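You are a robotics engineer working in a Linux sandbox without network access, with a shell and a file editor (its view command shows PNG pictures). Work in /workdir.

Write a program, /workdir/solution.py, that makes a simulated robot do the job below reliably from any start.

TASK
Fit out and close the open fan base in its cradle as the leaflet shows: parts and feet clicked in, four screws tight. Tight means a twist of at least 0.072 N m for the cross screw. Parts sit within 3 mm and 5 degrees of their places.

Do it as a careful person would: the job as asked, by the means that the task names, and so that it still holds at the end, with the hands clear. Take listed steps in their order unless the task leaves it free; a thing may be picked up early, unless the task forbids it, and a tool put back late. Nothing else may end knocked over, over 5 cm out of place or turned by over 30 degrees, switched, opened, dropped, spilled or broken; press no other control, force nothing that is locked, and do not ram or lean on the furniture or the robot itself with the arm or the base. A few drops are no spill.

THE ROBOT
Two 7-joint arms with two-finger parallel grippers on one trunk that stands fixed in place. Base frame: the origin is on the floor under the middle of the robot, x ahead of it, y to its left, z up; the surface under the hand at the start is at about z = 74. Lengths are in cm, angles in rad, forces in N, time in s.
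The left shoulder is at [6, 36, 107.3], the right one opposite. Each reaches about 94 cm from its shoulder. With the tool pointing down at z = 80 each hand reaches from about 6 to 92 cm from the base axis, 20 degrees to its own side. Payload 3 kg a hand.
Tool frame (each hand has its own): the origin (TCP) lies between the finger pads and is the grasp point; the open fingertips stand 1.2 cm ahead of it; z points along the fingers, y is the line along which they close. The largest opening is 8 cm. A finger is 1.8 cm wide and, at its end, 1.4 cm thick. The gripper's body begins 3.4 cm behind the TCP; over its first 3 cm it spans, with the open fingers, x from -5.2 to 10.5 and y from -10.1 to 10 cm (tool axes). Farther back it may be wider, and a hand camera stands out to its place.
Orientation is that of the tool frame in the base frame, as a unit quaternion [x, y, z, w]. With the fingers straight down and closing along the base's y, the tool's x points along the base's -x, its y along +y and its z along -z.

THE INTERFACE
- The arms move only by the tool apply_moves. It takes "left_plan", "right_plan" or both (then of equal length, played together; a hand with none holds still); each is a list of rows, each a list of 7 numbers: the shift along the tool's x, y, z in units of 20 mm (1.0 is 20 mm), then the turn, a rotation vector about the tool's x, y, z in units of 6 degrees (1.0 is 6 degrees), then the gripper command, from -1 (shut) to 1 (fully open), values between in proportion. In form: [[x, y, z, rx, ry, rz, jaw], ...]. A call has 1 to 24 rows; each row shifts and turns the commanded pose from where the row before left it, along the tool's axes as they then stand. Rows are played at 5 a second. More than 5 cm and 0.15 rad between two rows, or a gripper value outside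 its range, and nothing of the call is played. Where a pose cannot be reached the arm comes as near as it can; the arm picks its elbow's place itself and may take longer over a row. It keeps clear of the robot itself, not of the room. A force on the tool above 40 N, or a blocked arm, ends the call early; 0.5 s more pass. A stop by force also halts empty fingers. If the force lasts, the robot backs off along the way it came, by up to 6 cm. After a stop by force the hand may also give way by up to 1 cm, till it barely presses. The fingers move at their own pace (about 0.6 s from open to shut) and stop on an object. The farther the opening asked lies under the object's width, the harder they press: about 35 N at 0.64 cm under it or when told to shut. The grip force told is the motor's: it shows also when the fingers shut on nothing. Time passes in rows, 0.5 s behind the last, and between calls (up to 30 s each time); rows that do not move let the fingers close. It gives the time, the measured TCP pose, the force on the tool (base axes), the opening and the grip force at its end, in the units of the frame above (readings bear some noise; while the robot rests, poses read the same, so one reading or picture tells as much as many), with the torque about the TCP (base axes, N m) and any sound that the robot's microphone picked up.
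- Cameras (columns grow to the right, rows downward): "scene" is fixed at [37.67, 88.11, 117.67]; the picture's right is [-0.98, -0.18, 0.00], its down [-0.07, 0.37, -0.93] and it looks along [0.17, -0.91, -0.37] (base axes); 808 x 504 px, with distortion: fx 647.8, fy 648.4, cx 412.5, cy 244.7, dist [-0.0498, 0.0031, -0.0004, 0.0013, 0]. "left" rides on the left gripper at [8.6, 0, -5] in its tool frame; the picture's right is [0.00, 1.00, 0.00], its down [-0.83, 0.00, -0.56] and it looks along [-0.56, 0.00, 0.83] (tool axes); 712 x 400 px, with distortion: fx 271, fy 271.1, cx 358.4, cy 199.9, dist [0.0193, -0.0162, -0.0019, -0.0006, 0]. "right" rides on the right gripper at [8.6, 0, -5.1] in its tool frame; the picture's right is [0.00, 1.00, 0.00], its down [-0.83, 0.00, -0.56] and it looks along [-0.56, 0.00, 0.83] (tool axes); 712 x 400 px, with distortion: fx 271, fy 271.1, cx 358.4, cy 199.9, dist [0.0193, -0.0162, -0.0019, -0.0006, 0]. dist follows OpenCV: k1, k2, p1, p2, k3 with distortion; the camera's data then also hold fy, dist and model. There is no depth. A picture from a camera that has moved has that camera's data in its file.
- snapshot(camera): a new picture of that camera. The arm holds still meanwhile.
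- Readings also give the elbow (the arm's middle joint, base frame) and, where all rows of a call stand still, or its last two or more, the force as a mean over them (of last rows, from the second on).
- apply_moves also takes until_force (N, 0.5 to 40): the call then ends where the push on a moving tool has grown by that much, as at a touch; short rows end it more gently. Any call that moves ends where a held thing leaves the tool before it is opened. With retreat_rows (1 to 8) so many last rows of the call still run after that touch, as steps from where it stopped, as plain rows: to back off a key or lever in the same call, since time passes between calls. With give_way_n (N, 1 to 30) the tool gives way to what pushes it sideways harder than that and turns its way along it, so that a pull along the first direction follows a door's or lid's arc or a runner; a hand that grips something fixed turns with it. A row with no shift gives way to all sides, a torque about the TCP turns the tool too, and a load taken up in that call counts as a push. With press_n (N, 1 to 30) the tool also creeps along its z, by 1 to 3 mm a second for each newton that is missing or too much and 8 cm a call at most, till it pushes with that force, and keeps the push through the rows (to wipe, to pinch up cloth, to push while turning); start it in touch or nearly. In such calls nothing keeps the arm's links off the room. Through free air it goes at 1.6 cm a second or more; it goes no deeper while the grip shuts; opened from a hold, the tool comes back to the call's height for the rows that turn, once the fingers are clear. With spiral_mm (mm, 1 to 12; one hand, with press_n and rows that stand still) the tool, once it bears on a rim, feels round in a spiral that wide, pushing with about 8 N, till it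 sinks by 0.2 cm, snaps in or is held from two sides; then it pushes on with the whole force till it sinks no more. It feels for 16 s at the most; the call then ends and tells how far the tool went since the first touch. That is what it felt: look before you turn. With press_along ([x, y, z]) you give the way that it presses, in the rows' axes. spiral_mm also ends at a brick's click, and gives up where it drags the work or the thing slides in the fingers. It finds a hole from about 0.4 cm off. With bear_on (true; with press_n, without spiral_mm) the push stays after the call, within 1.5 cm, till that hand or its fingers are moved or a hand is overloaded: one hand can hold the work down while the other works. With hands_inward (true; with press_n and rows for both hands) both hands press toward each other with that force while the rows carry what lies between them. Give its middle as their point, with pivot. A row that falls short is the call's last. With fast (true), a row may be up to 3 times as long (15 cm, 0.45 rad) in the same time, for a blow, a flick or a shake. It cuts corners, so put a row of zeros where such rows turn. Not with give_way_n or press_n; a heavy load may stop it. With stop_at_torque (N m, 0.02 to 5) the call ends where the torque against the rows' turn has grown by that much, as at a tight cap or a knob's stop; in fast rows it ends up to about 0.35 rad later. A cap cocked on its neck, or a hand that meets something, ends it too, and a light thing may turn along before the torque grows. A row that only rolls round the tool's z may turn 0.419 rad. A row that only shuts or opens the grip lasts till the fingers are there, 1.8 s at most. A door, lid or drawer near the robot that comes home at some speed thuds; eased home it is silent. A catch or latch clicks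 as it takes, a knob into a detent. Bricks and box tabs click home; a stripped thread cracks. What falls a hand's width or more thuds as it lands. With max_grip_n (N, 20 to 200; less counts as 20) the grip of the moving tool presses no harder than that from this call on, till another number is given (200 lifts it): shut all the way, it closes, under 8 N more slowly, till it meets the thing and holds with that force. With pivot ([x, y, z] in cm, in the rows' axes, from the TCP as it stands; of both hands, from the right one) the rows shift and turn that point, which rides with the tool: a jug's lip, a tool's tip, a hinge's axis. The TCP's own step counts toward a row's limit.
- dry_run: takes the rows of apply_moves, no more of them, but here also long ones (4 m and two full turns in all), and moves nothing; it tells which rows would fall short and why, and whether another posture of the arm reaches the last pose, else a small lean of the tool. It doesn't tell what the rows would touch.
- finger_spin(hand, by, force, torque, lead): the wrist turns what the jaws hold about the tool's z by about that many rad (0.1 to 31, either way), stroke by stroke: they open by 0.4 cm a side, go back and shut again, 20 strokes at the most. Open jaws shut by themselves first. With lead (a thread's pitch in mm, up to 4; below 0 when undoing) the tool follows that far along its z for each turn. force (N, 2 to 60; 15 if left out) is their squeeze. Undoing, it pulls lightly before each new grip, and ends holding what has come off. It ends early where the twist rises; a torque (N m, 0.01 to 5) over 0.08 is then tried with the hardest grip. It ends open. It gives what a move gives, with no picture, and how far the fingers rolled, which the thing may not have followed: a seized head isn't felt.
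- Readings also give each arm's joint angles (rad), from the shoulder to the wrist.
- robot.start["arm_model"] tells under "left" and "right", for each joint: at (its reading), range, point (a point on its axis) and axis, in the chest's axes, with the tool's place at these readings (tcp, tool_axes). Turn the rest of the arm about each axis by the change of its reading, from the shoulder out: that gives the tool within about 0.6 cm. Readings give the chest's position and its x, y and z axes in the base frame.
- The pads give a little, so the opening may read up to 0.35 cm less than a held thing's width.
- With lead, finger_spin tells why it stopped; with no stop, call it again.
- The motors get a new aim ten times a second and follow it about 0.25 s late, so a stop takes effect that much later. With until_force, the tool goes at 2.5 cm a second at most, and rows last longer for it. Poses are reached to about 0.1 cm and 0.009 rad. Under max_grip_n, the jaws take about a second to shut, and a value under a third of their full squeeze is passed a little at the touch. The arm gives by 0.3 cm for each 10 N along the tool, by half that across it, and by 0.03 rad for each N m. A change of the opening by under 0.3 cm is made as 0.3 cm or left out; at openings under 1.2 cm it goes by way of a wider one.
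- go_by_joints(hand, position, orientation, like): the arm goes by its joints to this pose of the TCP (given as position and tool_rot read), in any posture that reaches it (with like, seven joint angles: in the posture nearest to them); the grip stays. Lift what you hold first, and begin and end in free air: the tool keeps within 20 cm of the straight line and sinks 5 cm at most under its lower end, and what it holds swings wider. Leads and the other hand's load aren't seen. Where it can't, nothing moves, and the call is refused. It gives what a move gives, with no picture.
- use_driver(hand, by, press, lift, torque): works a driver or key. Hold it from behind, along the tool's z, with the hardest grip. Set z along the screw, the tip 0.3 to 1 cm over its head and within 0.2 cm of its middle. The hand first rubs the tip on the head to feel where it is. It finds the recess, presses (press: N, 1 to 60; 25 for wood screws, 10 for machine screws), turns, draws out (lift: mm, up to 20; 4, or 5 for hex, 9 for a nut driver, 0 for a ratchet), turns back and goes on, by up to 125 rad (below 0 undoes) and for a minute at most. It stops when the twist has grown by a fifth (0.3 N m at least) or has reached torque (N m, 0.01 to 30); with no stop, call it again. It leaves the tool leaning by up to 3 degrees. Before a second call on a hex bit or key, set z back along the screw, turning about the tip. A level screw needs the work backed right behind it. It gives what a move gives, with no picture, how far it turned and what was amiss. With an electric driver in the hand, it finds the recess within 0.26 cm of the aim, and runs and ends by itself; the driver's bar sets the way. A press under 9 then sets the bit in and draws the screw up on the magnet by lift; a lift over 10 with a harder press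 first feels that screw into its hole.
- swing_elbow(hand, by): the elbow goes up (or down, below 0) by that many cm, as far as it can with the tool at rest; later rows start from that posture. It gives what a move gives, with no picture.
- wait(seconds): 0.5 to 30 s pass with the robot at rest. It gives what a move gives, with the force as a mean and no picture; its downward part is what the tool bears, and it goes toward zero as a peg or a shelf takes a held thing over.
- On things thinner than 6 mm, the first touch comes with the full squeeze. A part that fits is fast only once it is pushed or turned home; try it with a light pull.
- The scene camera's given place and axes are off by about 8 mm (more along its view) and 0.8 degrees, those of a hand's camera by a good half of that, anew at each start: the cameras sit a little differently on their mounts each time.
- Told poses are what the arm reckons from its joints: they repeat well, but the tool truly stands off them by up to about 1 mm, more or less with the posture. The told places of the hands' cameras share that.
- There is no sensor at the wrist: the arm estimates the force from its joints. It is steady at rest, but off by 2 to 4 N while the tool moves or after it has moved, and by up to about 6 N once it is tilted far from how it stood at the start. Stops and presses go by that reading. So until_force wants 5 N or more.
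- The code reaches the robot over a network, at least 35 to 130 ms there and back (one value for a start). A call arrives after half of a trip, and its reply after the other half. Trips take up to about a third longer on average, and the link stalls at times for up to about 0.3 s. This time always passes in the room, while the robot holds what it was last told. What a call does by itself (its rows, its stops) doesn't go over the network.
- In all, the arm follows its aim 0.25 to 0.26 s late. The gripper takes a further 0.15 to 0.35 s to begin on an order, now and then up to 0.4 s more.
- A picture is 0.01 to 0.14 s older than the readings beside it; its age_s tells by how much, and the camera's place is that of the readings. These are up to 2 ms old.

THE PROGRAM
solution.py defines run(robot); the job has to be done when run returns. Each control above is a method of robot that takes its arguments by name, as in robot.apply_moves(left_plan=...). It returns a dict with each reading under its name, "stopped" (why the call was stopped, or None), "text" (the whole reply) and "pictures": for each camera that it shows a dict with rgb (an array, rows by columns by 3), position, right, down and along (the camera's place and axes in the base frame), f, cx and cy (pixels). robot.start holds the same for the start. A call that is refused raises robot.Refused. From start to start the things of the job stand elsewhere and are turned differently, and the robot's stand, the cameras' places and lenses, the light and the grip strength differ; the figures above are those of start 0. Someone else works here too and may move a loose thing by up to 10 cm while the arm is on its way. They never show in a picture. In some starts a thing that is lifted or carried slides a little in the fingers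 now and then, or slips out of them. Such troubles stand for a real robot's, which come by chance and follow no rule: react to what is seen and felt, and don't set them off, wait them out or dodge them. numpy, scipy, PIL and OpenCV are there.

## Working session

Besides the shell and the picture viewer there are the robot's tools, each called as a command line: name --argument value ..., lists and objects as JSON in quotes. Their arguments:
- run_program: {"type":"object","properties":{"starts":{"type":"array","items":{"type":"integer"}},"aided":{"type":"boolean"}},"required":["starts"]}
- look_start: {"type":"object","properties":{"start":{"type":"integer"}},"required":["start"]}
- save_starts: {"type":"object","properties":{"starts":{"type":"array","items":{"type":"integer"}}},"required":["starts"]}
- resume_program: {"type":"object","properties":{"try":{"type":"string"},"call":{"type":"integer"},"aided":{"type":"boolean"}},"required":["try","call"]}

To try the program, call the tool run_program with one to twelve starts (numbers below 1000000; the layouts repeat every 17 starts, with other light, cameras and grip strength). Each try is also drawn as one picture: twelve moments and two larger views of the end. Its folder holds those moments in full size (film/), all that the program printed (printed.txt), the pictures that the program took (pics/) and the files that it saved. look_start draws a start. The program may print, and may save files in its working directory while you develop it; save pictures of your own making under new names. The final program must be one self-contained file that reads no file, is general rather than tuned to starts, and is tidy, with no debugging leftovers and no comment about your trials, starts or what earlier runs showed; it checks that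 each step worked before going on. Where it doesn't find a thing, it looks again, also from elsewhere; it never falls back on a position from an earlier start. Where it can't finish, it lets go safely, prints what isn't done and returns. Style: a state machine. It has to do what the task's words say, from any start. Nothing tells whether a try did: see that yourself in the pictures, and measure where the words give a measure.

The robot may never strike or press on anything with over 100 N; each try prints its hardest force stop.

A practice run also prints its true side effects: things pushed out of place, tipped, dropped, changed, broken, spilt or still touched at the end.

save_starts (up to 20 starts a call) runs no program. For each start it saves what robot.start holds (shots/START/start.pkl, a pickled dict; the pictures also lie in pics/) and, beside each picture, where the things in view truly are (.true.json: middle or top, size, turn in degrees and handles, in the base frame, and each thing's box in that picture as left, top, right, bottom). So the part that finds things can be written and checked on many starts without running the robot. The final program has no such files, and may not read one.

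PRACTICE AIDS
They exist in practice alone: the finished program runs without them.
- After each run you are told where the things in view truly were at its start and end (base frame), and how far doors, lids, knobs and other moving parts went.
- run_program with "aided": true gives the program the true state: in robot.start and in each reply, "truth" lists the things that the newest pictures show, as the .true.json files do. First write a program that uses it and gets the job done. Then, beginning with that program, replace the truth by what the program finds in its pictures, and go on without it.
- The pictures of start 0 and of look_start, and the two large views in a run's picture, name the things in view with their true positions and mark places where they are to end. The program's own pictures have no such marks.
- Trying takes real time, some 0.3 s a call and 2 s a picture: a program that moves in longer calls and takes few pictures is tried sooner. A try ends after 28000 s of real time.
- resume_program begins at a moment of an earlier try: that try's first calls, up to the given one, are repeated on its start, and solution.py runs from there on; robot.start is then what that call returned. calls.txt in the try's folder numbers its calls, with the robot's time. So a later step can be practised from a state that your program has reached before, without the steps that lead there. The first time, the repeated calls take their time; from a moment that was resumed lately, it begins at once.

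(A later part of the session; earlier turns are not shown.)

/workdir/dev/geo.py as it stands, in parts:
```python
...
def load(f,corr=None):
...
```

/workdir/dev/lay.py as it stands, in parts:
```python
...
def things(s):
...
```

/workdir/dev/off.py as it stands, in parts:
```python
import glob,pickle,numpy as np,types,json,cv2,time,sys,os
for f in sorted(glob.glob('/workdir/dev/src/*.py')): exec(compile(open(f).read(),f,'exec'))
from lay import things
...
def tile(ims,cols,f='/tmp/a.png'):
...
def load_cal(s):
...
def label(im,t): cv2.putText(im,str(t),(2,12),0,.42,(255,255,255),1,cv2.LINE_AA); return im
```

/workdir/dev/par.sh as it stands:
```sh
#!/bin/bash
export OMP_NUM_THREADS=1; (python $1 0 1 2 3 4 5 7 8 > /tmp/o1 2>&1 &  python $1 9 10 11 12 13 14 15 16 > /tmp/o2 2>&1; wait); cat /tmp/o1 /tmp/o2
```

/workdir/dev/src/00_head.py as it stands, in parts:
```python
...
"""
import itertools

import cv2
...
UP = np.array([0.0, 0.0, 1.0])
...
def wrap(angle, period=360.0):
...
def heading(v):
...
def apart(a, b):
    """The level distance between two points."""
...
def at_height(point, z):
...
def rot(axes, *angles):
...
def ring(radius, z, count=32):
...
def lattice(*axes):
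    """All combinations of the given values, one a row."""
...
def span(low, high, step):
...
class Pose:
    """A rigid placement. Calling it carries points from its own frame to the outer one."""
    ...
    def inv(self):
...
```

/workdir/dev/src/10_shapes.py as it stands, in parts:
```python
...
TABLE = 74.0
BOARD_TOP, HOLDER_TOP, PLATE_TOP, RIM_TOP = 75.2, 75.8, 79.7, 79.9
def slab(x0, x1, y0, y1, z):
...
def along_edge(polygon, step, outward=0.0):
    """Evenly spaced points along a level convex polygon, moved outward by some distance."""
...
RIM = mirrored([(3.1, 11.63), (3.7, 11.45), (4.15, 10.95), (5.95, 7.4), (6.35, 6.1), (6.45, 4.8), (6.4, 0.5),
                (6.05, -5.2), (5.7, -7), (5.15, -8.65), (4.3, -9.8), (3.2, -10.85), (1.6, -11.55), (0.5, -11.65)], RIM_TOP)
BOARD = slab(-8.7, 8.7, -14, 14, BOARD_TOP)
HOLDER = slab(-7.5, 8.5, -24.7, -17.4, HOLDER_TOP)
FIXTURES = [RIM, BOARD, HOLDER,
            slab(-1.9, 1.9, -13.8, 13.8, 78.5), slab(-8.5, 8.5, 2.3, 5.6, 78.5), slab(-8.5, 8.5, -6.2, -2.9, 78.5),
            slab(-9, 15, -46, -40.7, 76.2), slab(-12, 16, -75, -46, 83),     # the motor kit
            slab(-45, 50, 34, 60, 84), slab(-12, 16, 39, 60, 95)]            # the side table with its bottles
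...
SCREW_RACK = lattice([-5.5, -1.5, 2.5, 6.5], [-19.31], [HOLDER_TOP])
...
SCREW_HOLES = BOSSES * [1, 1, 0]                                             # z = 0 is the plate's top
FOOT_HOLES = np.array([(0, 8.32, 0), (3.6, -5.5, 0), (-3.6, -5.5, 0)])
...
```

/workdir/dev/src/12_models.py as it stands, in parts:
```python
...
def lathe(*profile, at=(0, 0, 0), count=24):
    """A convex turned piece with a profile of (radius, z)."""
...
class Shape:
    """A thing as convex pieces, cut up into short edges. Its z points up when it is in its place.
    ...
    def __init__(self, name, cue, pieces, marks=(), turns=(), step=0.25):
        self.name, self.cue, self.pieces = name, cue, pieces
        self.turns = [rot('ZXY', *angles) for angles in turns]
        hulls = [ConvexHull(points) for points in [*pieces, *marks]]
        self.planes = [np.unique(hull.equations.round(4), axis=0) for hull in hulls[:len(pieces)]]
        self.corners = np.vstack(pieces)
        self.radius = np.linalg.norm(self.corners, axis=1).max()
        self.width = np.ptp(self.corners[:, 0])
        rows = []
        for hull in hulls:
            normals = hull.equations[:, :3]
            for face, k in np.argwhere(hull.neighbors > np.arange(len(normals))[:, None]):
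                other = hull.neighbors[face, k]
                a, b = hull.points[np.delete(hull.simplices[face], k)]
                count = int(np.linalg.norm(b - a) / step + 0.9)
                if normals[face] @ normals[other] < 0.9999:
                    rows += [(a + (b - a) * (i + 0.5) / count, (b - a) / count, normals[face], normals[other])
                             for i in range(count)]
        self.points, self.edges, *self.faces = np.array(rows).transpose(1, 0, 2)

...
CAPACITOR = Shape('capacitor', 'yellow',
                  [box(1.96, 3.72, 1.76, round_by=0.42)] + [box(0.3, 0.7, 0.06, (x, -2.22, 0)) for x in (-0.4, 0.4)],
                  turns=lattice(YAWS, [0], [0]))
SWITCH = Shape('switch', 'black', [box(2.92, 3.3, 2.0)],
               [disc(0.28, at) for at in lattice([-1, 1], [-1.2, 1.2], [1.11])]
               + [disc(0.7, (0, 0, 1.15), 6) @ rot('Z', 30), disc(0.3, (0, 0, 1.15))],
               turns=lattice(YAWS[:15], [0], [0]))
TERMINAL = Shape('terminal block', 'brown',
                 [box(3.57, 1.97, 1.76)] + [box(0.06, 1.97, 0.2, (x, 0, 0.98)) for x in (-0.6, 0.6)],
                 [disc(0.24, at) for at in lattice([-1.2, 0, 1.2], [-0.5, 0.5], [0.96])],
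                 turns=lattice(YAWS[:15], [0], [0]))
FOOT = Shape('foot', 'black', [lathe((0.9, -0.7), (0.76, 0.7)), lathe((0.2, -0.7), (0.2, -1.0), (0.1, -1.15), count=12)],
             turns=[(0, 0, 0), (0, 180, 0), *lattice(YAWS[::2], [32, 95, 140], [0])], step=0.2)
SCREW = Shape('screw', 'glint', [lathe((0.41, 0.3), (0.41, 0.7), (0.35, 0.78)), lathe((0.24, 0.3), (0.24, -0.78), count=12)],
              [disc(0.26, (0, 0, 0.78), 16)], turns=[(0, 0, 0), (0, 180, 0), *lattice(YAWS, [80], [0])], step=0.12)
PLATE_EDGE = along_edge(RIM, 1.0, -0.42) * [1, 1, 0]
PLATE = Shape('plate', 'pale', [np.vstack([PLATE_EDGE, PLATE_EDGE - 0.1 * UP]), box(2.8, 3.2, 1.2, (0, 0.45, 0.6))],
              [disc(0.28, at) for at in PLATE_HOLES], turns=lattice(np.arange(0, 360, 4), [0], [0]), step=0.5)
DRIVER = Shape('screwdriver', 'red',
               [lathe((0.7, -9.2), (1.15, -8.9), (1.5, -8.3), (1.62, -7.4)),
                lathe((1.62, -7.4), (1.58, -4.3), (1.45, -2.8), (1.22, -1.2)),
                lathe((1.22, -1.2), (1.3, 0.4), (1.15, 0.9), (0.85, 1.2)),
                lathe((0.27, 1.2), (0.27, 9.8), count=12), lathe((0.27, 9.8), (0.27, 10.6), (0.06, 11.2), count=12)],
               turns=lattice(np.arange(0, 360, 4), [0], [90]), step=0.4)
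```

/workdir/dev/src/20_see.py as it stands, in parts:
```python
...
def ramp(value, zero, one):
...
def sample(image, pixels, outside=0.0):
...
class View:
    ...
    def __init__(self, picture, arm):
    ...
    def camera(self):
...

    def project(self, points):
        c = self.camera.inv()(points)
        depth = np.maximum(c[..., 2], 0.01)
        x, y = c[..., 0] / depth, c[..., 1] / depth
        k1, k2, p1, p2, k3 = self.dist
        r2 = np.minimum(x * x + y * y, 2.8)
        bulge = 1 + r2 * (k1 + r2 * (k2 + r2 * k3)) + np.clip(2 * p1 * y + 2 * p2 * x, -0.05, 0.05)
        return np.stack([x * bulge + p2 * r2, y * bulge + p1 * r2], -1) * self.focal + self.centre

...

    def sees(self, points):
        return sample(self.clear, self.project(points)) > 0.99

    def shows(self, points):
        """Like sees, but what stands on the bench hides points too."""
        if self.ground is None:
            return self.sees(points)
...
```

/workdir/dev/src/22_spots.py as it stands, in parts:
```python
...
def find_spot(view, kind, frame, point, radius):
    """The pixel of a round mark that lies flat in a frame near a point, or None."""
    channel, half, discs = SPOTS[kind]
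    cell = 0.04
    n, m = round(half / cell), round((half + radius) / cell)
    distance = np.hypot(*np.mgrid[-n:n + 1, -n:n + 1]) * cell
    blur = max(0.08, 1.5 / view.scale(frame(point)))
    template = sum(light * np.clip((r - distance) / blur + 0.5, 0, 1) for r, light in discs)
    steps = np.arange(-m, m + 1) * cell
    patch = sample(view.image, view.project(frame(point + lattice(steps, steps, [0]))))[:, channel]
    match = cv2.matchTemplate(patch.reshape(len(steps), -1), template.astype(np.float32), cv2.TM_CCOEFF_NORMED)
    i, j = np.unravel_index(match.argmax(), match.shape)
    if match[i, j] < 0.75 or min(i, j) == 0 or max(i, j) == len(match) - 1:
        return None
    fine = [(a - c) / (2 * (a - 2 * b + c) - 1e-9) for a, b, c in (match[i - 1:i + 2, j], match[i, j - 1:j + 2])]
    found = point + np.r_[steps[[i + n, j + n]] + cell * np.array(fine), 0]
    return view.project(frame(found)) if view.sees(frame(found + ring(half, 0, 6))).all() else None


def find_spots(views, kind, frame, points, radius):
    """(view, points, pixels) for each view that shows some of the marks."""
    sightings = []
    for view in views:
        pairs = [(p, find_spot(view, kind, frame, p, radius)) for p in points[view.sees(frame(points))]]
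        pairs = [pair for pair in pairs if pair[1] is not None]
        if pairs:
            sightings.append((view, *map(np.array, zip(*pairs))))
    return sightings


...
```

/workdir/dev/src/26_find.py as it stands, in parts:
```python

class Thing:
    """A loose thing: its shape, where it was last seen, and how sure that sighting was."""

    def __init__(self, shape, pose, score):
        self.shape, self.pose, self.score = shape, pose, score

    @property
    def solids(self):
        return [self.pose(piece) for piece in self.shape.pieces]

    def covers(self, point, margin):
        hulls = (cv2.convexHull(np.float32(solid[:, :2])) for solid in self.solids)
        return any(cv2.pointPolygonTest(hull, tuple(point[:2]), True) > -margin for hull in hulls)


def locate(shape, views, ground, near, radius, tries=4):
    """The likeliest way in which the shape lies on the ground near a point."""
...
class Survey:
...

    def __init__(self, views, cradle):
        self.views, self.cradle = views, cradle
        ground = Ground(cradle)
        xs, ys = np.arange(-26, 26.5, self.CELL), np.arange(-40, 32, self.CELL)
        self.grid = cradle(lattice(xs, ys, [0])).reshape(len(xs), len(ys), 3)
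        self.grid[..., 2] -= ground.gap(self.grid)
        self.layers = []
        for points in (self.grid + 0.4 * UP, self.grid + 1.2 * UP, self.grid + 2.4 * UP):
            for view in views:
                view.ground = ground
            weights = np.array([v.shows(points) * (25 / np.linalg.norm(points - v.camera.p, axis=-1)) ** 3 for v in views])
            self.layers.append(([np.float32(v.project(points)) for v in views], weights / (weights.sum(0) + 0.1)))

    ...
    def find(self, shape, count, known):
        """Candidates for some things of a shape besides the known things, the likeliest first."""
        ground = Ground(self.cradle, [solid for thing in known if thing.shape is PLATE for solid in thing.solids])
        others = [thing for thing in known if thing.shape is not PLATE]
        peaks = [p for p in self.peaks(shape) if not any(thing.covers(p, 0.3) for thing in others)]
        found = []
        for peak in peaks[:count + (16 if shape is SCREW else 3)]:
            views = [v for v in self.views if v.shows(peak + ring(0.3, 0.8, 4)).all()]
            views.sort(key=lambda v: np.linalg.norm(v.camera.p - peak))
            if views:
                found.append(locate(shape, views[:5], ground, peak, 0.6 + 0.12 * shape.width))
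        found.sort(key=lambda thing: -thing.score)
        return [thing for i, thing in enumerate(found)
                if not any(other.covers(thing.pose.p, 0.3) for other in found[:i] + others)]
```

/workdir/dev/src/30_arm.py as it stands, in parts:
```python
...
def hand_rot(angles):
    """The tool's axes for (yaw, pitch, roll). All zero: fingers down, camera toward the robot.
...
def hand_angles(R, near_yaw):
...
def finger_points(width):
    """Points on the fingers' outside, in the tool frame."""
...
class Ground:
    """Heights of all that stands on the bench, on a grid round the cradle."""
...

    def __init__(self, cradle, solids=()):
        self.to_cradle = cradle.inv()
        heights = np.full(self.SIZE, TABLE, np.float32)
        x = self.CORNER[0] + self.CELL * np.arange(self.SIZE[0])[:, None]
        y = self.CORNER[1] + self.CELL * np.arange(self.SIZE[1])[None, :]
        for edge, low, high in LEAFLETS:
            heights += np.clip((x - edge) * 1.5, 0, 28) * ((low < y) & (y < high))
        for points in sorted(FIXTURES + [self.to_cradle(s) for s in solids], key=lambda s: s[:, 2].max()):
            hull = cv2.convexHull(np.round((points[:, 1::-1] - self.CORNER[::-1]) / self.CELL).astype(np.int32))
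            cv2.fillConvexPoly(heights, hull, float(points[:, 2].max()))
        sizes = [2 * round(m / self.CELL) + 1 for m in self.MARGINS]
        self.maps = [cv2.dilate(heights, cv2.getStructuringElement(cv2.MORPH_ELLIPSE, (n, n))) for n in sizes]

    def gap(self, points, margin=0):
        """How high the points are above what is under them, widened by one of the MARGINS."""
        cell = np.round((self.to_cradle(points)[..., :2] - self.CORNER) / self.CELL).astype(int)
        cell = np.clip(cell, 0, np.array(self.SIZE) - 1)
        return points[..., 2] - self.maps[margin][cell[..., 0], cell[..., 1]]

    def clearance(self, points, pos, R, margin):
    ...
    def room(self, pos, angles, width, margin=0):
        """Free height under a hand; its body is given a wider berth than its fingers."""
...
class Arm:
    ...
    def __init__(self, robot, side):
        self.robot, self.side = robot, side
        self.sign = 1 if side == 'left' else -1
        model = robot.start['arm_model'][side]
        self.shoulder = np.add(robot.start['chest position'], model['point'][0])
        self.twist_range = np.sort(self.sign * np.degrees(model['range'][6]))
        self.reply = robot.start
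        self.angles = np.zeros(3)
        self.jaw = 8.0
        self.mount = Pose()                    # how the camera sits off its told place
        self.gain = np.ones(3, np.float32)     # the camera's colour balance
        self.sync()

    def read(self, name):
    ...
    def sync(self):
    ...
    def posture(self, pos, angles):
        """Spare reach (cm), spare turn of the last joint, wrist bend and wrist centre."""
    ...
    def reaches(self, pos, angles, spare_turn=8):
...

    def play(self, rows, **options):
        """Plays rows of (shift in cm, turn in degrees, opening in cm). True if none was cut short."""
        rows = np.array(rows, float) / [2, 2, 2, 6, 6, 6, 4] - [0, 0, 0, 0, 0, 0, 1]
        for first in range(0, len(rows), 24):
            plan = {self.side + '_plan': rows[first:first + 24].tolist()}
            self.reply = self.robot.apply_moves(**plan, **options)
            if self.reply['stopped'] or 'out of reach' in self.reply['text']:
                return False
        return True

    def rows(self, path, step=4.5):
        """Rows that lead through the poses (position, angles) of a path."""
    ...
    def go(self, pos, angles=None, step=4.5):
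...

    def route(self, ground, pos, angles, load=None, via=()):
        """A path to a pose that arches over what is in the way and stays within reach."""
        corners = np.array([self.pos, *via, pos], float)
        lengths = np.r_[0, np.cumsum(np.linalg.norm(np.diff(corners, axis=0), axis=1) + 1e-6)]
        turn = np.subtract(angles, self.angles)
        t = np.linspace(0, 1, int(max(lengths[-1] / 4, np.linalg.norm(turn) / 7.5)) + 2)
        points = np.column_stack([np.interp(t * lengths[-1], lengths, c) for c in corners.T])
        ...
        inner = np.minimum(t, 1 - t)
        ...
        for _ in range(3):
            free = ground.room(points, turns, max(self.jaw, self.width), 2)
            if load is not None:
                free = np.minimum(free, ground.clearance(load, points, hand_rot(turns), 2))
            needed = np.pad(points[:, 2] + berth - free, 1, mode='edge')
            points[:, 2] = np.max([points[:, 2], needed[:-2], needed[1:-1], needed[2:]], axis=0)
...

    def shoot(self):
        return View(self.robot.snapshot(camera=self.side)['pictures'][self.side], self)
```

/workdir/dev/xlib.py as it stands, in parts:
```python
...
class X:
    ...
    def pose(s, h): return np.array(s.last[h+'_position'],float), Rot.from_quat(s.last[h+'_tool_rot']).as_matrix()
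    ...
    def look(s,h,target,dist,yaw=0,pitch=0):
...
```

View /tmp/a.png

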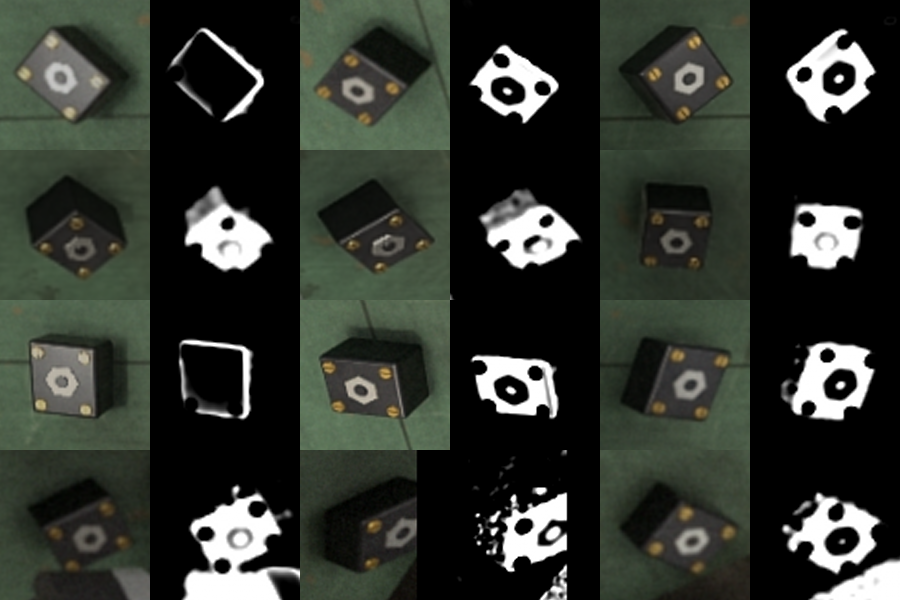

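```bash
cd /workdir/dev
cat e9.py | head -70; grep -n "pivot" e7.py e8.py e6.py | head
```

```text
def run(robot):
    x=X(robot); L='left'; R='right'
    x.a[R][0]=70; x.sync(R); x.a[L][0]=-160; x.sync(L)
    tip=np.array([.07,-.2,17.9])
    def turn(h,deg,jaw,per=20,**kw):
        n=int(np.ceil(abs(deg)/per)); o=x.raw(h,[[0,0,0,0,0,deg/n/6,jaw]]*n,say=False,**kw); x.a[h][0]-=deg
        if 'heard' in o['text']: print([l for l in o['text'].split('\n') if 'heard' in l])
        return o
    T=lambda: x.pose(L)[0]+x.pose(L)[1]@tip
    turn(L,-10,-1,per=2,press_n=6,pivot=tip.tolist()); x.sync(L); C=T(); a=x.a[L].copy(); print(C,a)
    x.up(L,2); x.sync(L); a=np.array([a[0]+30,0,0]); x.snap(R); x.snap(L)
    for r in (0,.1,.17,.25):
        for d in ([1,0],[-1,0],[0,1],[0,-1])[:4 if r else 1]:
            x.sync(L); x.fine(L,C+np.r_[np.array(d)*r,.6]-ori(*a)@tip,a)
            e0=T()-C
            x.go(L,x.p[L]-[0,0,.8],step=.1,until_force=5); e1=T()-C
            o=turn(L,30,-1,per=3,press_n=8,pivot=tip.tolist()); e2=T()-C
            x.snap(L)
            print('RES',r,d,e0.round(2),e1.round(2),e2.round(2),o['left_force'],o['left_moment'],x.truth('cross screw',C))
            x.sync(L); x.up(L,1.5)
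    x.snap(R)
e8.py:28:        m=[turn(L,2,-1,press_n=10,pivot=tip.tolist())['left_moment'][2] for i in range(6)]; st('drv',m,L)
```

```bash
cd /workdir/dev && grep -n -B12 -A14 "press_along" ../runs/015_start0/solution.py | tail -60; sed -n '/def fine/,/def /p' xlib.py; tail -5 ../runs/007_start0/printed.txt; tail -3 ../runs/019_start0/calls.txt
```

```text
90-    x.go(L,G+[0,0,-.5],step=.2,until_force=6); x.grip(L,5.5); x.up(L,6); t=st('e')
91-    th=t[1]; d=np.array([np.cos(np.radians(th)),np.sin(np.radians(th)),0]); G=np.array([*t[0][:2],75.55])-7.5*d
92-    a=[th-180,-42,0]; z=ori(*a)[:,2]; G=G-.3*z
93-    x.go(L,G+[0,0,2],a); x.go(L,G,step=.3,until_force=6,say=True)
94-    x.grip(L,0,max_grip_n=200); st('f'); x.up(L,6); st('g')
95-    H=np.array([58.96+2.5,11-22.92,75.8])
96-    x.up(L,16); z=ori(-42,48)[:,2]
97-    x.go(L,H+[0,0,21],[th-180,0]); x.go(L,None,[-42,0]);x.go(L,None,[-42,48]); x.fine(L,H+[0,0,19]-.3*z); st('h')
98-    x.look(R,H+[0,0,10],25,48,45)
99-    x.go(L,H+[0,0,17]-.3*z,step=.2,until_force=5,say=True)
100-    for k in range(6):
101-        Rt=x.pose(L)[1]; dn=(Rt.T@[0,0,-1]).tolist()
102:        if k==0: x.raw(L,[[0]*6+[-1]]*3,press_n=8,press_along=dn)
103:        x.raw(L,[[0,0,0,0,2/6,0,-1]]*4,press_n=8,press_along=dn,pivot=[0,0,.3]); x.sync(L); st(k); x.snap(R)
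104-    x.up(L,3,say=True); x.go(L,None,[-42,0,0]); st('z'); x.snap(R)
105-    x.look(R,x.p[L]-[0,0,17],13,48,45)
106-    x.go(R,[35,-55,110],0)
    def fine(s,h,p,a=None,w=None):
        p=np.array(p,float); o=s.go(h,p,a,w)
        for i in range(3):
            e=s.pose(h)[0]-p
            if np.linalg.norm(e)<.05: break
            s.p[h]=s.p[h]+.8*e; o=s.go(h,p)
        s.say(h,o)
t 127.5 [59.08, 11.43, 81.14] e [0.03, -0.07, 0.0] [0.2, -0.6, -0.2] F [-0.3, 1.3, -2.3] w 3.17 g 34.7 ['TOUCH']
t 144.4 [59.13, 11.39, 81.03] e [0.08, -0.11, -0.11] [0.0, -0.2, 0.3] F [-8.8, 6.1, 6.6] w 3.17 g 34.7 ['the left tool went since the first touch: [0.02, -0.04, -0.13]']
t 146.2 [59.12, 11.4, 81.04] e [0.07, -0.1, 0.01] [0.0, -0.2, 0.3] F [-0.8, 1.6, 0.4] w 4.98 g 0.0 
resync [ 0.19 -0.34 -0.24] [ 0.  -0.2  0.2]
[([59.2, 10.9, 80.3], -90.0, 0)] [([59.1, 10.9, 77.5], -90.0, 0)]
693 1043.6 s snapshot
694 1044.4 s apply_moves
695 1044.4 s snapshot
```

```bash
cd /workdir/dev && python - <<'EOF'
def edit(p,*pairs):
    p='/workdir/dev/src/'+p; s=open(p).read()
    for a,b in pairs:
        assert a in s,(p,a); s=s.replace(a,b)
    open(p,'w').write(s)
edit('00_head.py',("import itertools\n","import collections\nimport copy\n"))
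edit('10_shapes.py',('''FIXTURES = [RIM, BOARD, HOLDER,
            slab(-1.9, 1.9, -13.8, 13.8, 78.5), slab(-8.5, 8.5, 2.3, 5.6, 78.5), slab(-8.5, 8.5, -6.2, -2.9, 78.5),
''','''HOLLOW = along_edge(RIM, 1.0, -1.6) * [1, 1, 0] + 77.6 * UP
PLATE_EDGE = along_edge(RIM, 1.0, -0.42) * [1, 1, 0]
FIXTURES = [BOARD, HOLDER,
            slab(-1.9, 1.9, -13.8, 13.8, 78.5), slab(-8.5, 8.5, 2.3, 5.6, 78.5), slab(-8.5, 8.5, -6.2, -2.9, 78.5), RIM,
'''))
edit('12_models.py',("PLATE_EDGE = along_edge(RIM, 1.0, -0.42) * [1, 1, 0]\n",""),("Shape('switch', 'black'","Shape('switch', 'grey'"),
('''               [lathe((0.7, -9.2), (1.15, -8.9), (1.5, -8.3), (1.62, -7.4)),
                lathe((1.62, -7.4), (1.58, -4.3), (1.45, -2.8), (1.22, -1.2)),
                lathe((1.22, -1.2), (1.3, 0.4), (1.15, 0.9), (0.85, 1.2)),
                lathe((0.27, 1.2), (0.27, 9.8), count=12), lathe((0.27, 9.8), (0.27, 10.6), (0.06, 11.2), count=12)],
               turns=lattice(np.arange(0, 360, 4), [0], [90]), step=0.4)''',
'''               [lathe((0.7, 9.2), (1.15, 8.9), (1.5, 8.3), (1.62, 7.4)),
                lathe((1.62, 7.4), (1.58, 4.3), (1.45, 2.8), (1.22, 1.2)),
                lathe((1.22, 1.2), (1.3, -0.4), (1.15, -0.9), (0.85, -1.2)),
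                lathe((0.27, -1.2), (0.27, -9.8), count=12), lathe((0.27, -9.8), (0.27, -10.6), (0.06, -11.2), count=12)],
               turns=lattice(np.arange(0, 360, 4), [90], [0]), step=0.4)'''),
("        self.width = np.ptp(self.corners[:, 0])\n","        self.width = np.ptp(self.corners[:, 0])\n        self.tip = self.corners[:, 2].min() * UP\n"))
edit('20_see.py',('''    def sees(self, points):
        return sample(self.clear, self.project(points)) > 0.99
''','''    def sees(self, points):
        pixels = self.project(points)
        inside = np.all((pixels > 4) & (pixels < self.size - 5), axis=-1)
        between = np.abs(self.tool.inv()(points)[..., 1]) < self.width / 2 - 0.05
        return (sample(self.clear, pixels) > 0.99) | (inside & between)
'''),('''    def project(self, points):''','''    def in_hand(self):
        """The same picture, placed in the frame of its own tool."""
        twin = copy.copy(self)
        twin.told, twin.tool, twin.ground = self.tool.inv() @ self.told, Pose(), None
        return twin

    def project(self, points):'''))
edit('22_spots.py',('"""The pixel of a round mark that lies flat in a frame near a point, or None."""','"""Where a round mark is that lies flat in a frame near a point, or None."""'),
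("return view.project(frame(found)) if","return frame(found) if"),
("        pairs = [pair for pair in pairs if pair[1] is not None]","        pairs = [(p, view.project(found)) for p, found in pairs if found is not None]"))
edit('26_find.py',("def __init__(self, views, cradle):\n        self.views, self.cradle = views, cradle\n        ground = Ground(cradle)","def __init__(self, views, cradle, closed):\n        self.views, self.cradle, self.closed = views, cradle, closed\n        ground = Ground(cradle, closed)"),
("Ground(self.cradle, [solid","Ground(self.cradle, self.closed, [solid"),
("(16 if shape is SCREW else 3)]:\n","(16 if shape is SCREW else 10)]:\n            if sum(thing.score > SURE for thing in found) >= count:\n                break\n"),
("class Thing:","# Scores of a sighting: beyond doubt even from afar, good enough from close by, worth a closer look.\nSURE, SEEN, MAYBE = 0.56, 0.42, 0.2\n\n\nclass Thing:"),
("            if views:\n","            if views and not any(thing.score > SURE and thing.covers(peak, 0.5) for thing in found):\n"))
edit('30_arm.py',("def __init__(self, cradle, solids=()):","def __init__(self, cradle, closed=False, solids=()):"),
('''        for points in sorted(FIXTURES + [self.to_cradle(s) for s in solids], key=lambda s: s[:, 2].max()):
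            hull = cv2.convexHull(np.round((points[:, 1::-1] - self.CORNER[::-1]) / self.CELL).astype(np.int32))
            cv2.fillConvexPoly(heights, hull, float(points[:, 2].max()))
''','''        self.paint(heights, FIXTURES + [PLATE_EDGE + PLATE_TOP * UP if closed else HOLLOW])
        solids = sorted(map(self.to_cradle, solids), key=lambda points: points[:, 2].max())
        heights = np.maximum(heights, self.paint(np.zeros_like(heights), solids))
'''),
('''    def gap(self, points, margin=0):''','''    def paint(self, heights, solids):
        for points in solids:
            hull = cv2.convexHull(np.round((points[:, 1::-1] - self.CORNER[::-1]) / self.CELL).astype(np.int32))
            cv2.fillConvexPoly(heights, hull, float(points[:, 2].max()))
        return heights

    def gap(self, points, margin=0):'''),
("        self.jaw = 8.0\n","        self.jaw = 8.0\n        self.parked = False\n        self.load = None                       # the thing in the hand, with its pose in the tool frame\n"),
('''    def play(self, rows, **options):''','''    def unwound(self, pos, angles):
        """The same orientation, with the yaw counted so that the last joint can take it."""
        middle = heading(pos - self.shoulder) + self.twist_range.mean()
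        angles = np.array(angles, float)
        angles[..., 0] = middle + wrap(angles[..., 0] - middle)
        return angles

    def placing(self, tip):
        """The pose of the hand that brings the lower tip of its load to a pose."""
        tool = tip @ (self.load.pose @ Pose(self.load.shape.tip)).inv()
        return tool.p, self.unwound(tool.p, hand_angles(tool.R, 0))

    @property
    def tip(self):
        return self.tool(self.load.pose(self.load.shape.tip))

    def play(self, rows, **options):'''),
('''    def route(self, ground, pos, angles, load=None, via=()):''','''    def settle(self, pos, angles):
        """Goes to a pose nearby, and mends what the arm misses it by."""
        for _ in range(4):
            self.go(pos, angles, step=1.0)
            off = Rotation.from_matrix(self.tool.R.T @ hand_rot(angles)).magnitude()
            if np.linalg.norm(self.tool.p - pos) < 0.05 and off < 0.004:
                return
            self.sync()

    def touch(self, depth, force=6):
        """Goes down till it meets something, by some depth at most. True if it did."""
        goal = self.pos - depth * UP
        self.play(self.rows([(goal, self.angles)], step=0.15), until_force=force)
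        self.pos = goal
        if self.reply['stopped']:
            self.sync()
        return bool(self.reply['stopped'])

    def press(self, force, count, turn=(0, 0, 0), **options):
        """Presses straight down through some rows that may turn the tool. True if something clicked."""
        self.play([[0, 0, 0, *turn, self.jaw]] * count, press_n=force, press_along=(-self.tool.R[2]).tolist(), **options)
        self.sync()
        heard = ' '.join(line for line in self.reply['text'].splitlines() if 'heard' in line)
        return 'snap' in heard or 'click' in heard

    def grip(self, opening):
        if opening != self.jaw:
            self.jaw = opening
            self.play([[0, 0, 0, 0, 0, 0, opening]] * 2)

    def route(self, ground, pos, angles, via=()):'''),
('''            free = ground.room(points, turns, max(self.jaw, self.width), 2)
            if load is not None:
                free = np.minimum(free, ground.clearance(load, points, hand_rot(turns), 2))
            needed = np.pad(points[:, 2] + berth - free, 1, mode='edge')''','''            needed = np.pad(points[:, 2] + berth - self.headroom(ground, points, turns), 1, mode='edge')'''),
('''    def shoot(self):''','''    def headroom(self, ground, pos, angles):
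        free = ground.room(pos, angles, max(self.jaw, self.width), 2)
        if self.load:
            free = np.minimum(free, ground.clearance(self.load.pose(self.load.shape.points), pos, hand_rot(angles), 2))
        return free

    def shoot(self):'''))
EOF
cat > ed.py <<'EOF'
def edit(p,*pairs):
    p='/workdir/dev/src/'+p; s=open(p).read()
    for a,b in pairs:
        assert s.count(a)==1,(p,s.count(a),a); s=s.replace(a,b)
    open(p,'w').write(s)
def between(p,a,b,new):
    p='/workdir/dev/src/'+p; s=open(p).read(); i=s.index(a); j=s.index(b,i+1) if b else len(s)
    open(p,'w').write(s[:i]+new+s[j:])
EOF
cat > src/42_grasp.py <<'EOF'


# How a thing is taken: its width in the fingers, the line on it that the pads should cover, the
# lowest that the fingers should reach on it, the hand's yaws and pitches against it when it is
# upright, and the tilts at which it rests.
Grip = collections.namedtuple('Grip', 'width line floor spins leans rests')
ANY_SPIN, ANY_LEAN = np.arange(0, 360, 15), np.arange(-180, 180, 3)
GRIPS = {CAPACITOR: Grip(1.92, lattice([0], [0], span(-0.2, 0.6, 0.1)), -0.05, [90, 270], ANY_LEAN, [0]),
         SWITCH: Grip(2.94, lattice([0], [0], span(-0.2, 1.0, 0.1)), -0.15, [90, 270], ANY_LEAN, [0]),
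         TERMINAL: Grip(3.52, lattice([0], [0], span(-0.2, 0.9, 0.1)), -0.05, [90, 270], ANY_LEAN, [0]),
         PLATE: Grip(3.17, lattice([0], [0.45], span(0.2, 1.2, 0.1)), 0.2, [0, 180], ANY_LEAN, [0]),
         FOOT: Grip(1.65, lattice([0], [0], span(-0.4, 0.7, 0.1)), -0.3, ANY_SPIN, ANY_LEAN, [0, 32, 95, 180]),
         SCREW: Grip(0.78, lattice([0], [0], span(0.3, 0.75, 0.05)), 0.15, ANY_SPIN, ANY_LEAN, [0, 80, 180]),
         DRIVER: Grip(3.2, lattice([0], [0], [6.3]), -10, ANY_SPIN, [48], [90])}
PAD_POINTS = lattice(span(-0.8, 0.8, 0.1), [0], span(0.3, 1.3, 0.05))

# A grasp: where the hand goes and how far open, the thing's pose in the hand, and spin and lean as in Grip.
Pick = collections.namedtuple('Pick', 'cost arm pos angles opening hold spin lean')
# A grasp and where it leads: which spot, the thing's turn there, and the hand's angles.
Move = collections.namedtuple('Move', 'cost pick spot turn angles')


def pose_cost(arm, ground, pos, angles, opening):
    """How awkward hand poses are; infinite where the arm falls short or the hand has no room."""
    cost = np.full(len(pos), np.inf)
    fine = arm.reaches(pos, angles) & arm.reaches(pos + 3 * UP, angles)
    pos, angles = pos[fine], angles[fine]
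    if fine.any():
        tight, near, wide = (ground.room(pos, angles, opening, margin) for margin in range(3))
        reach, turn, bend, _ = arm.posture(pos, angles)
        cost[fine] = (np.where(tight < 0.08, np.inf, 5 * np.maximum(0, 0.3 - tight)) + 1.5 * (near < 0.08) + 0.6 * (wide < 0.08)
                      + ramp(reach, 2, 0) + ramp(turn, 25, 8) + ramp(bend, 25, 10)
                      + np.abs(angles[:, 1]) / 25 + np.abs(angles[:, 2]) / 6)
    return cost


def plan_picks(arm, ground, thing, upright):
    """The best grasp for each way of setting the hand against the thing, the cheapest first."""
    grip = GRIPS[thing.shape]
    middle = grip.line.mean(0)
    picks = []
    for lean in grip.leans:
        R = thing.pose.R @ hand_rot(lattice(grip.spins, [lean], [0]))
        usable = np.flatnonzero((R[:, 2, 2] < -0.55) & (R[:, 2, 0] > -0.45) & (np.abs(R[:, 2, 1]) < 0.27))
        if not len(usable):
            continue
        axis = hand_rot([0, lean, 0])[2]
        line = PAD_POINTS[:, None] + (grip.line - middle)[:, 2:] * axis
        cover = ramp(np.minimum(0.875 - np.abs(line[..., 0]), 0.925 - np.abs(line[..., 2] - 0.275)), 0, 0.5).mean(1)
        lowest = middle[2] + (finger_points(0)[finger_points(0)[:, 2] > 0] @ axis).min() - PAD_POINTS @ axis
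        merit = (5 * (1 - cover) + 12 * upright * np.maximum(0, grip.floor - lowest)
                 + 0.3 * np.abs(PAD_POINTS).sum(1) + np.where(cover < 0.25, np.inf, 0))
        for i in usable:
            pos = thing.pose(middle) - PAD_POINTS @ R[i].T
            angles = arm.unwound(pos[0], hand_angles(R[i], 0))
            if not arm.reaches(pos[len(pos) // 2], angles):
                continue
            for spare, extra in ((1.2, 0), (0.6, 1.2)):
                free = ground.clearance(finger_points(grip.width + spare), pos, R[i], 0)
                k = np.argmin(merit + np.where(free < 0.08, np.inf, 5 * np.maximum(0, 0.3 - free)))
                cost = merit[k] + extra + pose_cost(arm, ground, pos[[k]], angles[None], grip.width + spare)[0]
                if cost < np.inf:
                    cost += abs(angles[0] - arm.angles[0]) / 300 + arm.parked
                    hold = Pose(pos[k], R[i]).inv() @ thing.pose
                    picks.append(Pick(cost, arm, pos[k], angles, grip.width + spare, hold, grip.spins[i], lean))
    return sorted(picks, key=lambda pick: pick.cost)


def plan_move(picks, ground, shape, spots, yaws=ANY_SPIN, most_lean=None):
    """The cheapest way to bring a thing's lower tip to one of the spots, or None.

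    With most_lean it has to arrive upright; without, it is turned as far toward upright as may be.
    """
    best, tried, rests = None, set(), np.array(GRIPS[shape].rests)
    for pick in picks:
        way = pick.arm, pick.lean, yaws is ANY_SPIN or pick.spin
        if way in tried or abs(pick.lean) > (most_lean or 180) or (best and pick.cost > best.cost):
            continue
        tried.add(way)
        pitches = [pick.lean] if most_lean else np.r_[span(-50, 22, 6), np.clip(pick.lean, -50, 22)]
        options = lattice(range(len(spots)), np.add(yaws, pick.spin), pitches, [0])
        index, R = options[:, 0].astype(int), hand_rot(options[:, 1:])
        pos = spots[index] - R @ pick.hold(shape.tip)
        pos[:, 2] = spots[index, 2] - (R[:, 2] @ pick.hold(shape.corners).T).min(1)
        angles = pick.arm.unwound(pos, options[:, 1:])
        tilt = np.abs(wrap(angles[:, 1] - pick.lean))
        rest = rests[np.abs(tilt[:, None] - rests + 1000 * (rests == 0) * (tilt[:, None] > 1)).argmin(1)]
        cost = (pick.cost + pose_cost(pick.arm, ground, pos, angles, GRIPS[shape].width + 0.6) + index / 20
                + np.abs(angles[:, 0] - pick.angles[0]) / 300 + rest / 6 + np.abs(tilt - rest) / 15
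                + (rest > 0) * (R @ pick.hold.R)[:, 0, 2])
        k = cost.argmin()
        if cost[k] < (best.cost if best else np.inf):
            best = Move(cost[k], pick, index[k], R[k] @ pick.hold.R, angles[k])
    return best


def free_spots(cradle, ground, thing):
    """Places on the bench with room all round, the handiest first."""
    spots = cradle(lattice(np.arange(-21, 22, 3), np.arange(-33, 27, 3), [TABLE]))
    around = np.vstack([ring(radius, 0, 24) for radius in span(0, thing.shape.radius + 4, 1.5)])
    crowding = np.mean(ground.gap(spots[:, None] + around, 2) < 0, axis=1)
    cost = 60 * crowding + apart(spots, thing.pose.p) / 25 + apart(spots, np.array([52, 0, 0])) / 12
    return spots[np.argsort(cost)[:10]]
EOF
cat > t12.py <<'EOF'
from off import *
KEY={'hanger plate':PLATE,'red screwdriver':DRIVER,'run capacitor':CAPACITOR,'terminal block':TERMINAL,'speed switch':SWITCH,'rubber foot':FOOT,'cross screw':SCREW}
POCK={CAPACITOR:5.6,SWITCH:-.4,TERMINAL:-5.9}
def world(s):
    f=f'/tmp/world{s}.pkl'
    A,V=load_cal(s); C=A['left'].cradle
    if not os.path.exists(f):
        pl=[t for t in things(s) if 'hanger' in t['name']][0]; pl=Thing(PLATE,Pose(at_height(pl['centre'],74.1),rot('Z',pl['yaw']+90)),1)
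        G=Ground(C,False,pl.solids); K=[pl]
        for b in things(s):
            W=[v for v in V if v.tag!='tour' and np.allclose(v.tag[1],b['centre'])]
            if W: K.append(locate(KEY[b['name']],W,G,np.array(b['centre']),1.5 if 'driver' in b['name'] else .8,8))
        pickle.dump([(k.shape.name,k.pose.p,k.pose.R) for k in K],open(f,'wb'))
    return A,C,[Thing([x for x in KEY.values() if x.name==n][0],Pose(p,R if Pose(p,R).tilt>8 else rot('Z',Pose(p,R).yaw)),1) for n,p,R in pickle.load(open(f,'rb'))]
def d(m): return 'NONE' if not m else '%s%.1f l%d p%s->%s'%(m.pick.arm.side[0],m.cost,m.pick.lean,m.pick.angles.round().astype(int),m.angles[:2].round().astype(int))
if __name__=='__main__':
 for s in map(int,sys.argv[1:]):
    A,C,K=world(s); out=[]; t0=time.time()
    for t in K:
        small=t.shape in(SCREW,FOOT)
        G=Ground(C,small,[x for k in K if k is not t and (t.shape not in(PLATE,DRIVER) or k.shape not in(SCREW,FOOT)) for x in k.solids])
        P=sorted([p for a in A.values() for p in plan_picks(a,G,t,True)],key=lambda p:p.cost)
        if t.shape is DRIVER: out.append('drv '+''.join(sorted({p.arm.side[0] for p in P}))); continue
        if t.shape in POCK: m=plan_move(P,G,t.shape,C([[0,POCK[t.shape],77]]),[0] if t.shape is CAPACITOR else [0,180],36)
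        elif t.shape is PLATE: m=plan_move(P,G,PLATE,C([[0,0,79.6]]),[0],36)
        else: m=plan_move(P,G,t.shape,C((SCREW_HOLES if t.shape is SCREW else FOOT_HOLES)+79.3*UP),most_lean=36)
        if not m or m.cost>5 or t.shape is PLATE: out.append('%s t%d %s'%(t.shape.name[:4],t.pose.tilt,d(m)))
        if not m and t.shape is SCREW: m=plan_move(P,G,SCREW,C(SCREW_RACK-.3*UP),most_lean=66); out.append('RACK '+d(m))
        if not m:
            P=sorted([p for a in A.values() for p in plan_picks(a,G,t,False)],key=lambda p:p.cost)
            out.append('FREE '+d(plan_move(P,G,t.shape,free_spots(C,G,t))))
    print(s,' | '.join(out),'%.0fs'%(time.time()-t0),flush=True)
EOF
./par.sh t12.py
```

```text
0 plat t0 l1.6 l0 p[2 0 0]->[0 0] | drv lr 29s
1 plat t0 r2.7 l-3 p[179  -3   0]->[180  -3] | swit t0 NONE | FREE NONE | foot t174 NONE | FREE r24.0 l153 p[  0 -22   1]->[135  16] | foot t90 NONE | FREE l10.5 l-84 p[2 6 0]->[  0 -38] | drv  35s
2 plat t0 r3.2 l-3 p[178  -3   0]->[180  -3] | capa t0 NONE | FREE NONE | term t0 r9.0 l21 p[-8 21  0]->[90 21] 25s
3 plat t0 l3.5 l-9 p[-178   -9    0]->[-180   -9] | foot t90 NONE | FREE l12.5 l-99 p[-89  -8   1]->[-15 -44] | foot t91 NONE | FREE r10.0 l-87 p[183   4   0]->[ 15 -38] | drv  31s
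4 plat t0 l3.5 l-9 p[-178   -9    0]->[-180   -9] | scre t80 NONE | RACK NONE | FREE r20.3 l-75 p[85  6  0]->[15 -2] | scre t0 l6.0 l3 p[61  3  0]->[60  3] | foot t140 NONE | FREE l24.0 l123 p[-98 -17   0]->[-165    4] | foot t179 NONE | FREE l23.5 l177 p[16 -4  0]->[ 15 -50] | drv r 39s
5 plat t0 r2.7 l-3 p[178  -3   0]->[180  -3] | capa t0 NONE | FREE l8.5 l-39 p[-147  -39    0]->[-75  -8] | swit t0 NONE | FREE l8.9 l-48 p[-148  -48    0]->[-75  -2] | term t0 l10.1 l-33 p[ 33 -33   0]->[ 90 -33] | drv r 28s
7 plat t0 l3.4 l-6 p[-178   -6    0]->[-180   -6] | capa t0 l7.2 l-30 p[-61 -30   0]->[-90 -30] | drv r 26s
8 plat t0 r5.1 l-15 p[182 -15   0]->[180 -15] | capa t0 l6.2 l-9 p[78 -9  0]->[-90  -9] | term t0 NONE | FREE NONE | scre t0 r6.8 l-21 p[195 -21   0]->[165 -21] | drv  24s
9 plat t0 r4.6 l-12 p[183 -12   0]->[180 -12] | swit t0 r5.3 l9 p[18  9  0]->[90  9] | scre t82 NONE | RACK NONE | FREE r19.5 l-78 p[189   5   0]->[15 -2] | foot t97 NONE | FREE r11.3 l-93 p[91  5  0]->[ 15 -32] | drv r 23s
10 plat t0 l3.4 l-6 p[-178   -6    0]->[-180   -6] | capa t0 l5.3 l-6 p[73 -6  0]->[90 -6] | term t0 NONE | FREE NONE | drv l 30s
11 plat t0 l3.8 l-6 p[-179   -6    0]->[-180   -6] | capa t0 NONE | FREE NONE | swit t0 NONE | FREE NONE | scre t0 l6.9 l-27 p[-194  -27    0]->[-165  -27] | foot t179 NONE | FREE r24.7 l-180 p[73  0  0]->[ 15 -50] | drv lr 32s
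12 plat t0 r3.0 l-6 p[182  -6   0]->[180  -6] | capa t0 NONE | FREE NONE | swit t0 NONE | FREE NONE | scre t0 r5.7 l0 p[180   0   0]->[180   0] | drv lr 31s
13 plat t0 r3.3 l-3 p[183  -3   0]->[180  -3] | capa t0 l5.6 l-15 p[-125  -15    0]->[-90 -15] | swit t0 l5.8 l-36 p[-58 -36   0]->[-90 -36] | term t0 l7.1 l-9 p[-129   -9    0]->[-90  -9] | drv  29s
14 plat t0 l3.5 l-9 p[-178   -9    0]->[-180   -9] | capa t0 l8.8 l-24 p[-125  -24    0]->[-90 -24] | term t0 NONE | FREE NONE | drv lr 25s
15 plat t0 l2.7 l-3 p[-182   -3    0]->[-180   -3] | term t0 NONE | FREE NONE | drv lr 23s
16 plat t0 l2.7 l-3 p[-181   -3    0]->[-180   -3] | capa t0 NONE | FREE l9.5 l-39 p[-170  -39    0]->[ 0 -2] | scre t0 r6.6 l0 p[92  0  0]->[90  0] | drv lr 32s
```

```bash
cd /workdir/dev && cat > t13.py <<'EOF'
from off import *
I=[]
for s in (8,11):
    A,V=load_cal(s); C=A['left'].cradle
    W=[v for v in V if v.arm.side=='left' and (v.tag=='tour' and V.index(v) in(0,4) or v.tag!='tour' and v.tag[1][1]-C.p[1]>23)][:8]
    for v in (W[:2]+W[2::2])[:4+ (s==8)]:
        im=(v.image*1.6).clip(0,255).astype(np.uint8)
        for (y,z),c in(((34,84),(255,0,0)),((36,83.5),(0,255,255)),((32,74),(255,255,0))):
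            P=C(lattice(span(-40,45,1),[y],[z])); P=P[v.camera.inv()(P)[:,2]>2]
            for q in v.project(P): cv2.circle(im,(int(np.clip(q[0],-9,999)),int(np.clip(q[1],-9,999))),1,c,-1)
        I.append(label(im,C.inv()(v.camera.p)))
tile(I,3)
for s in (0,5): print([(t['name'],t.get('centre') or t.get('top'),t['size']) for t in things(s) if t['centre'][1]>(40 if s==0 else 20)])
EOF
python t13.py
```

```text
[]
[('solder tube', [61.0, 32.4, 87.2], [2.3, 2.3, 7.5]), ('fuse tube', [61.0, 39.2, 86.2], [2.7, 2.7, 5.4])]
```

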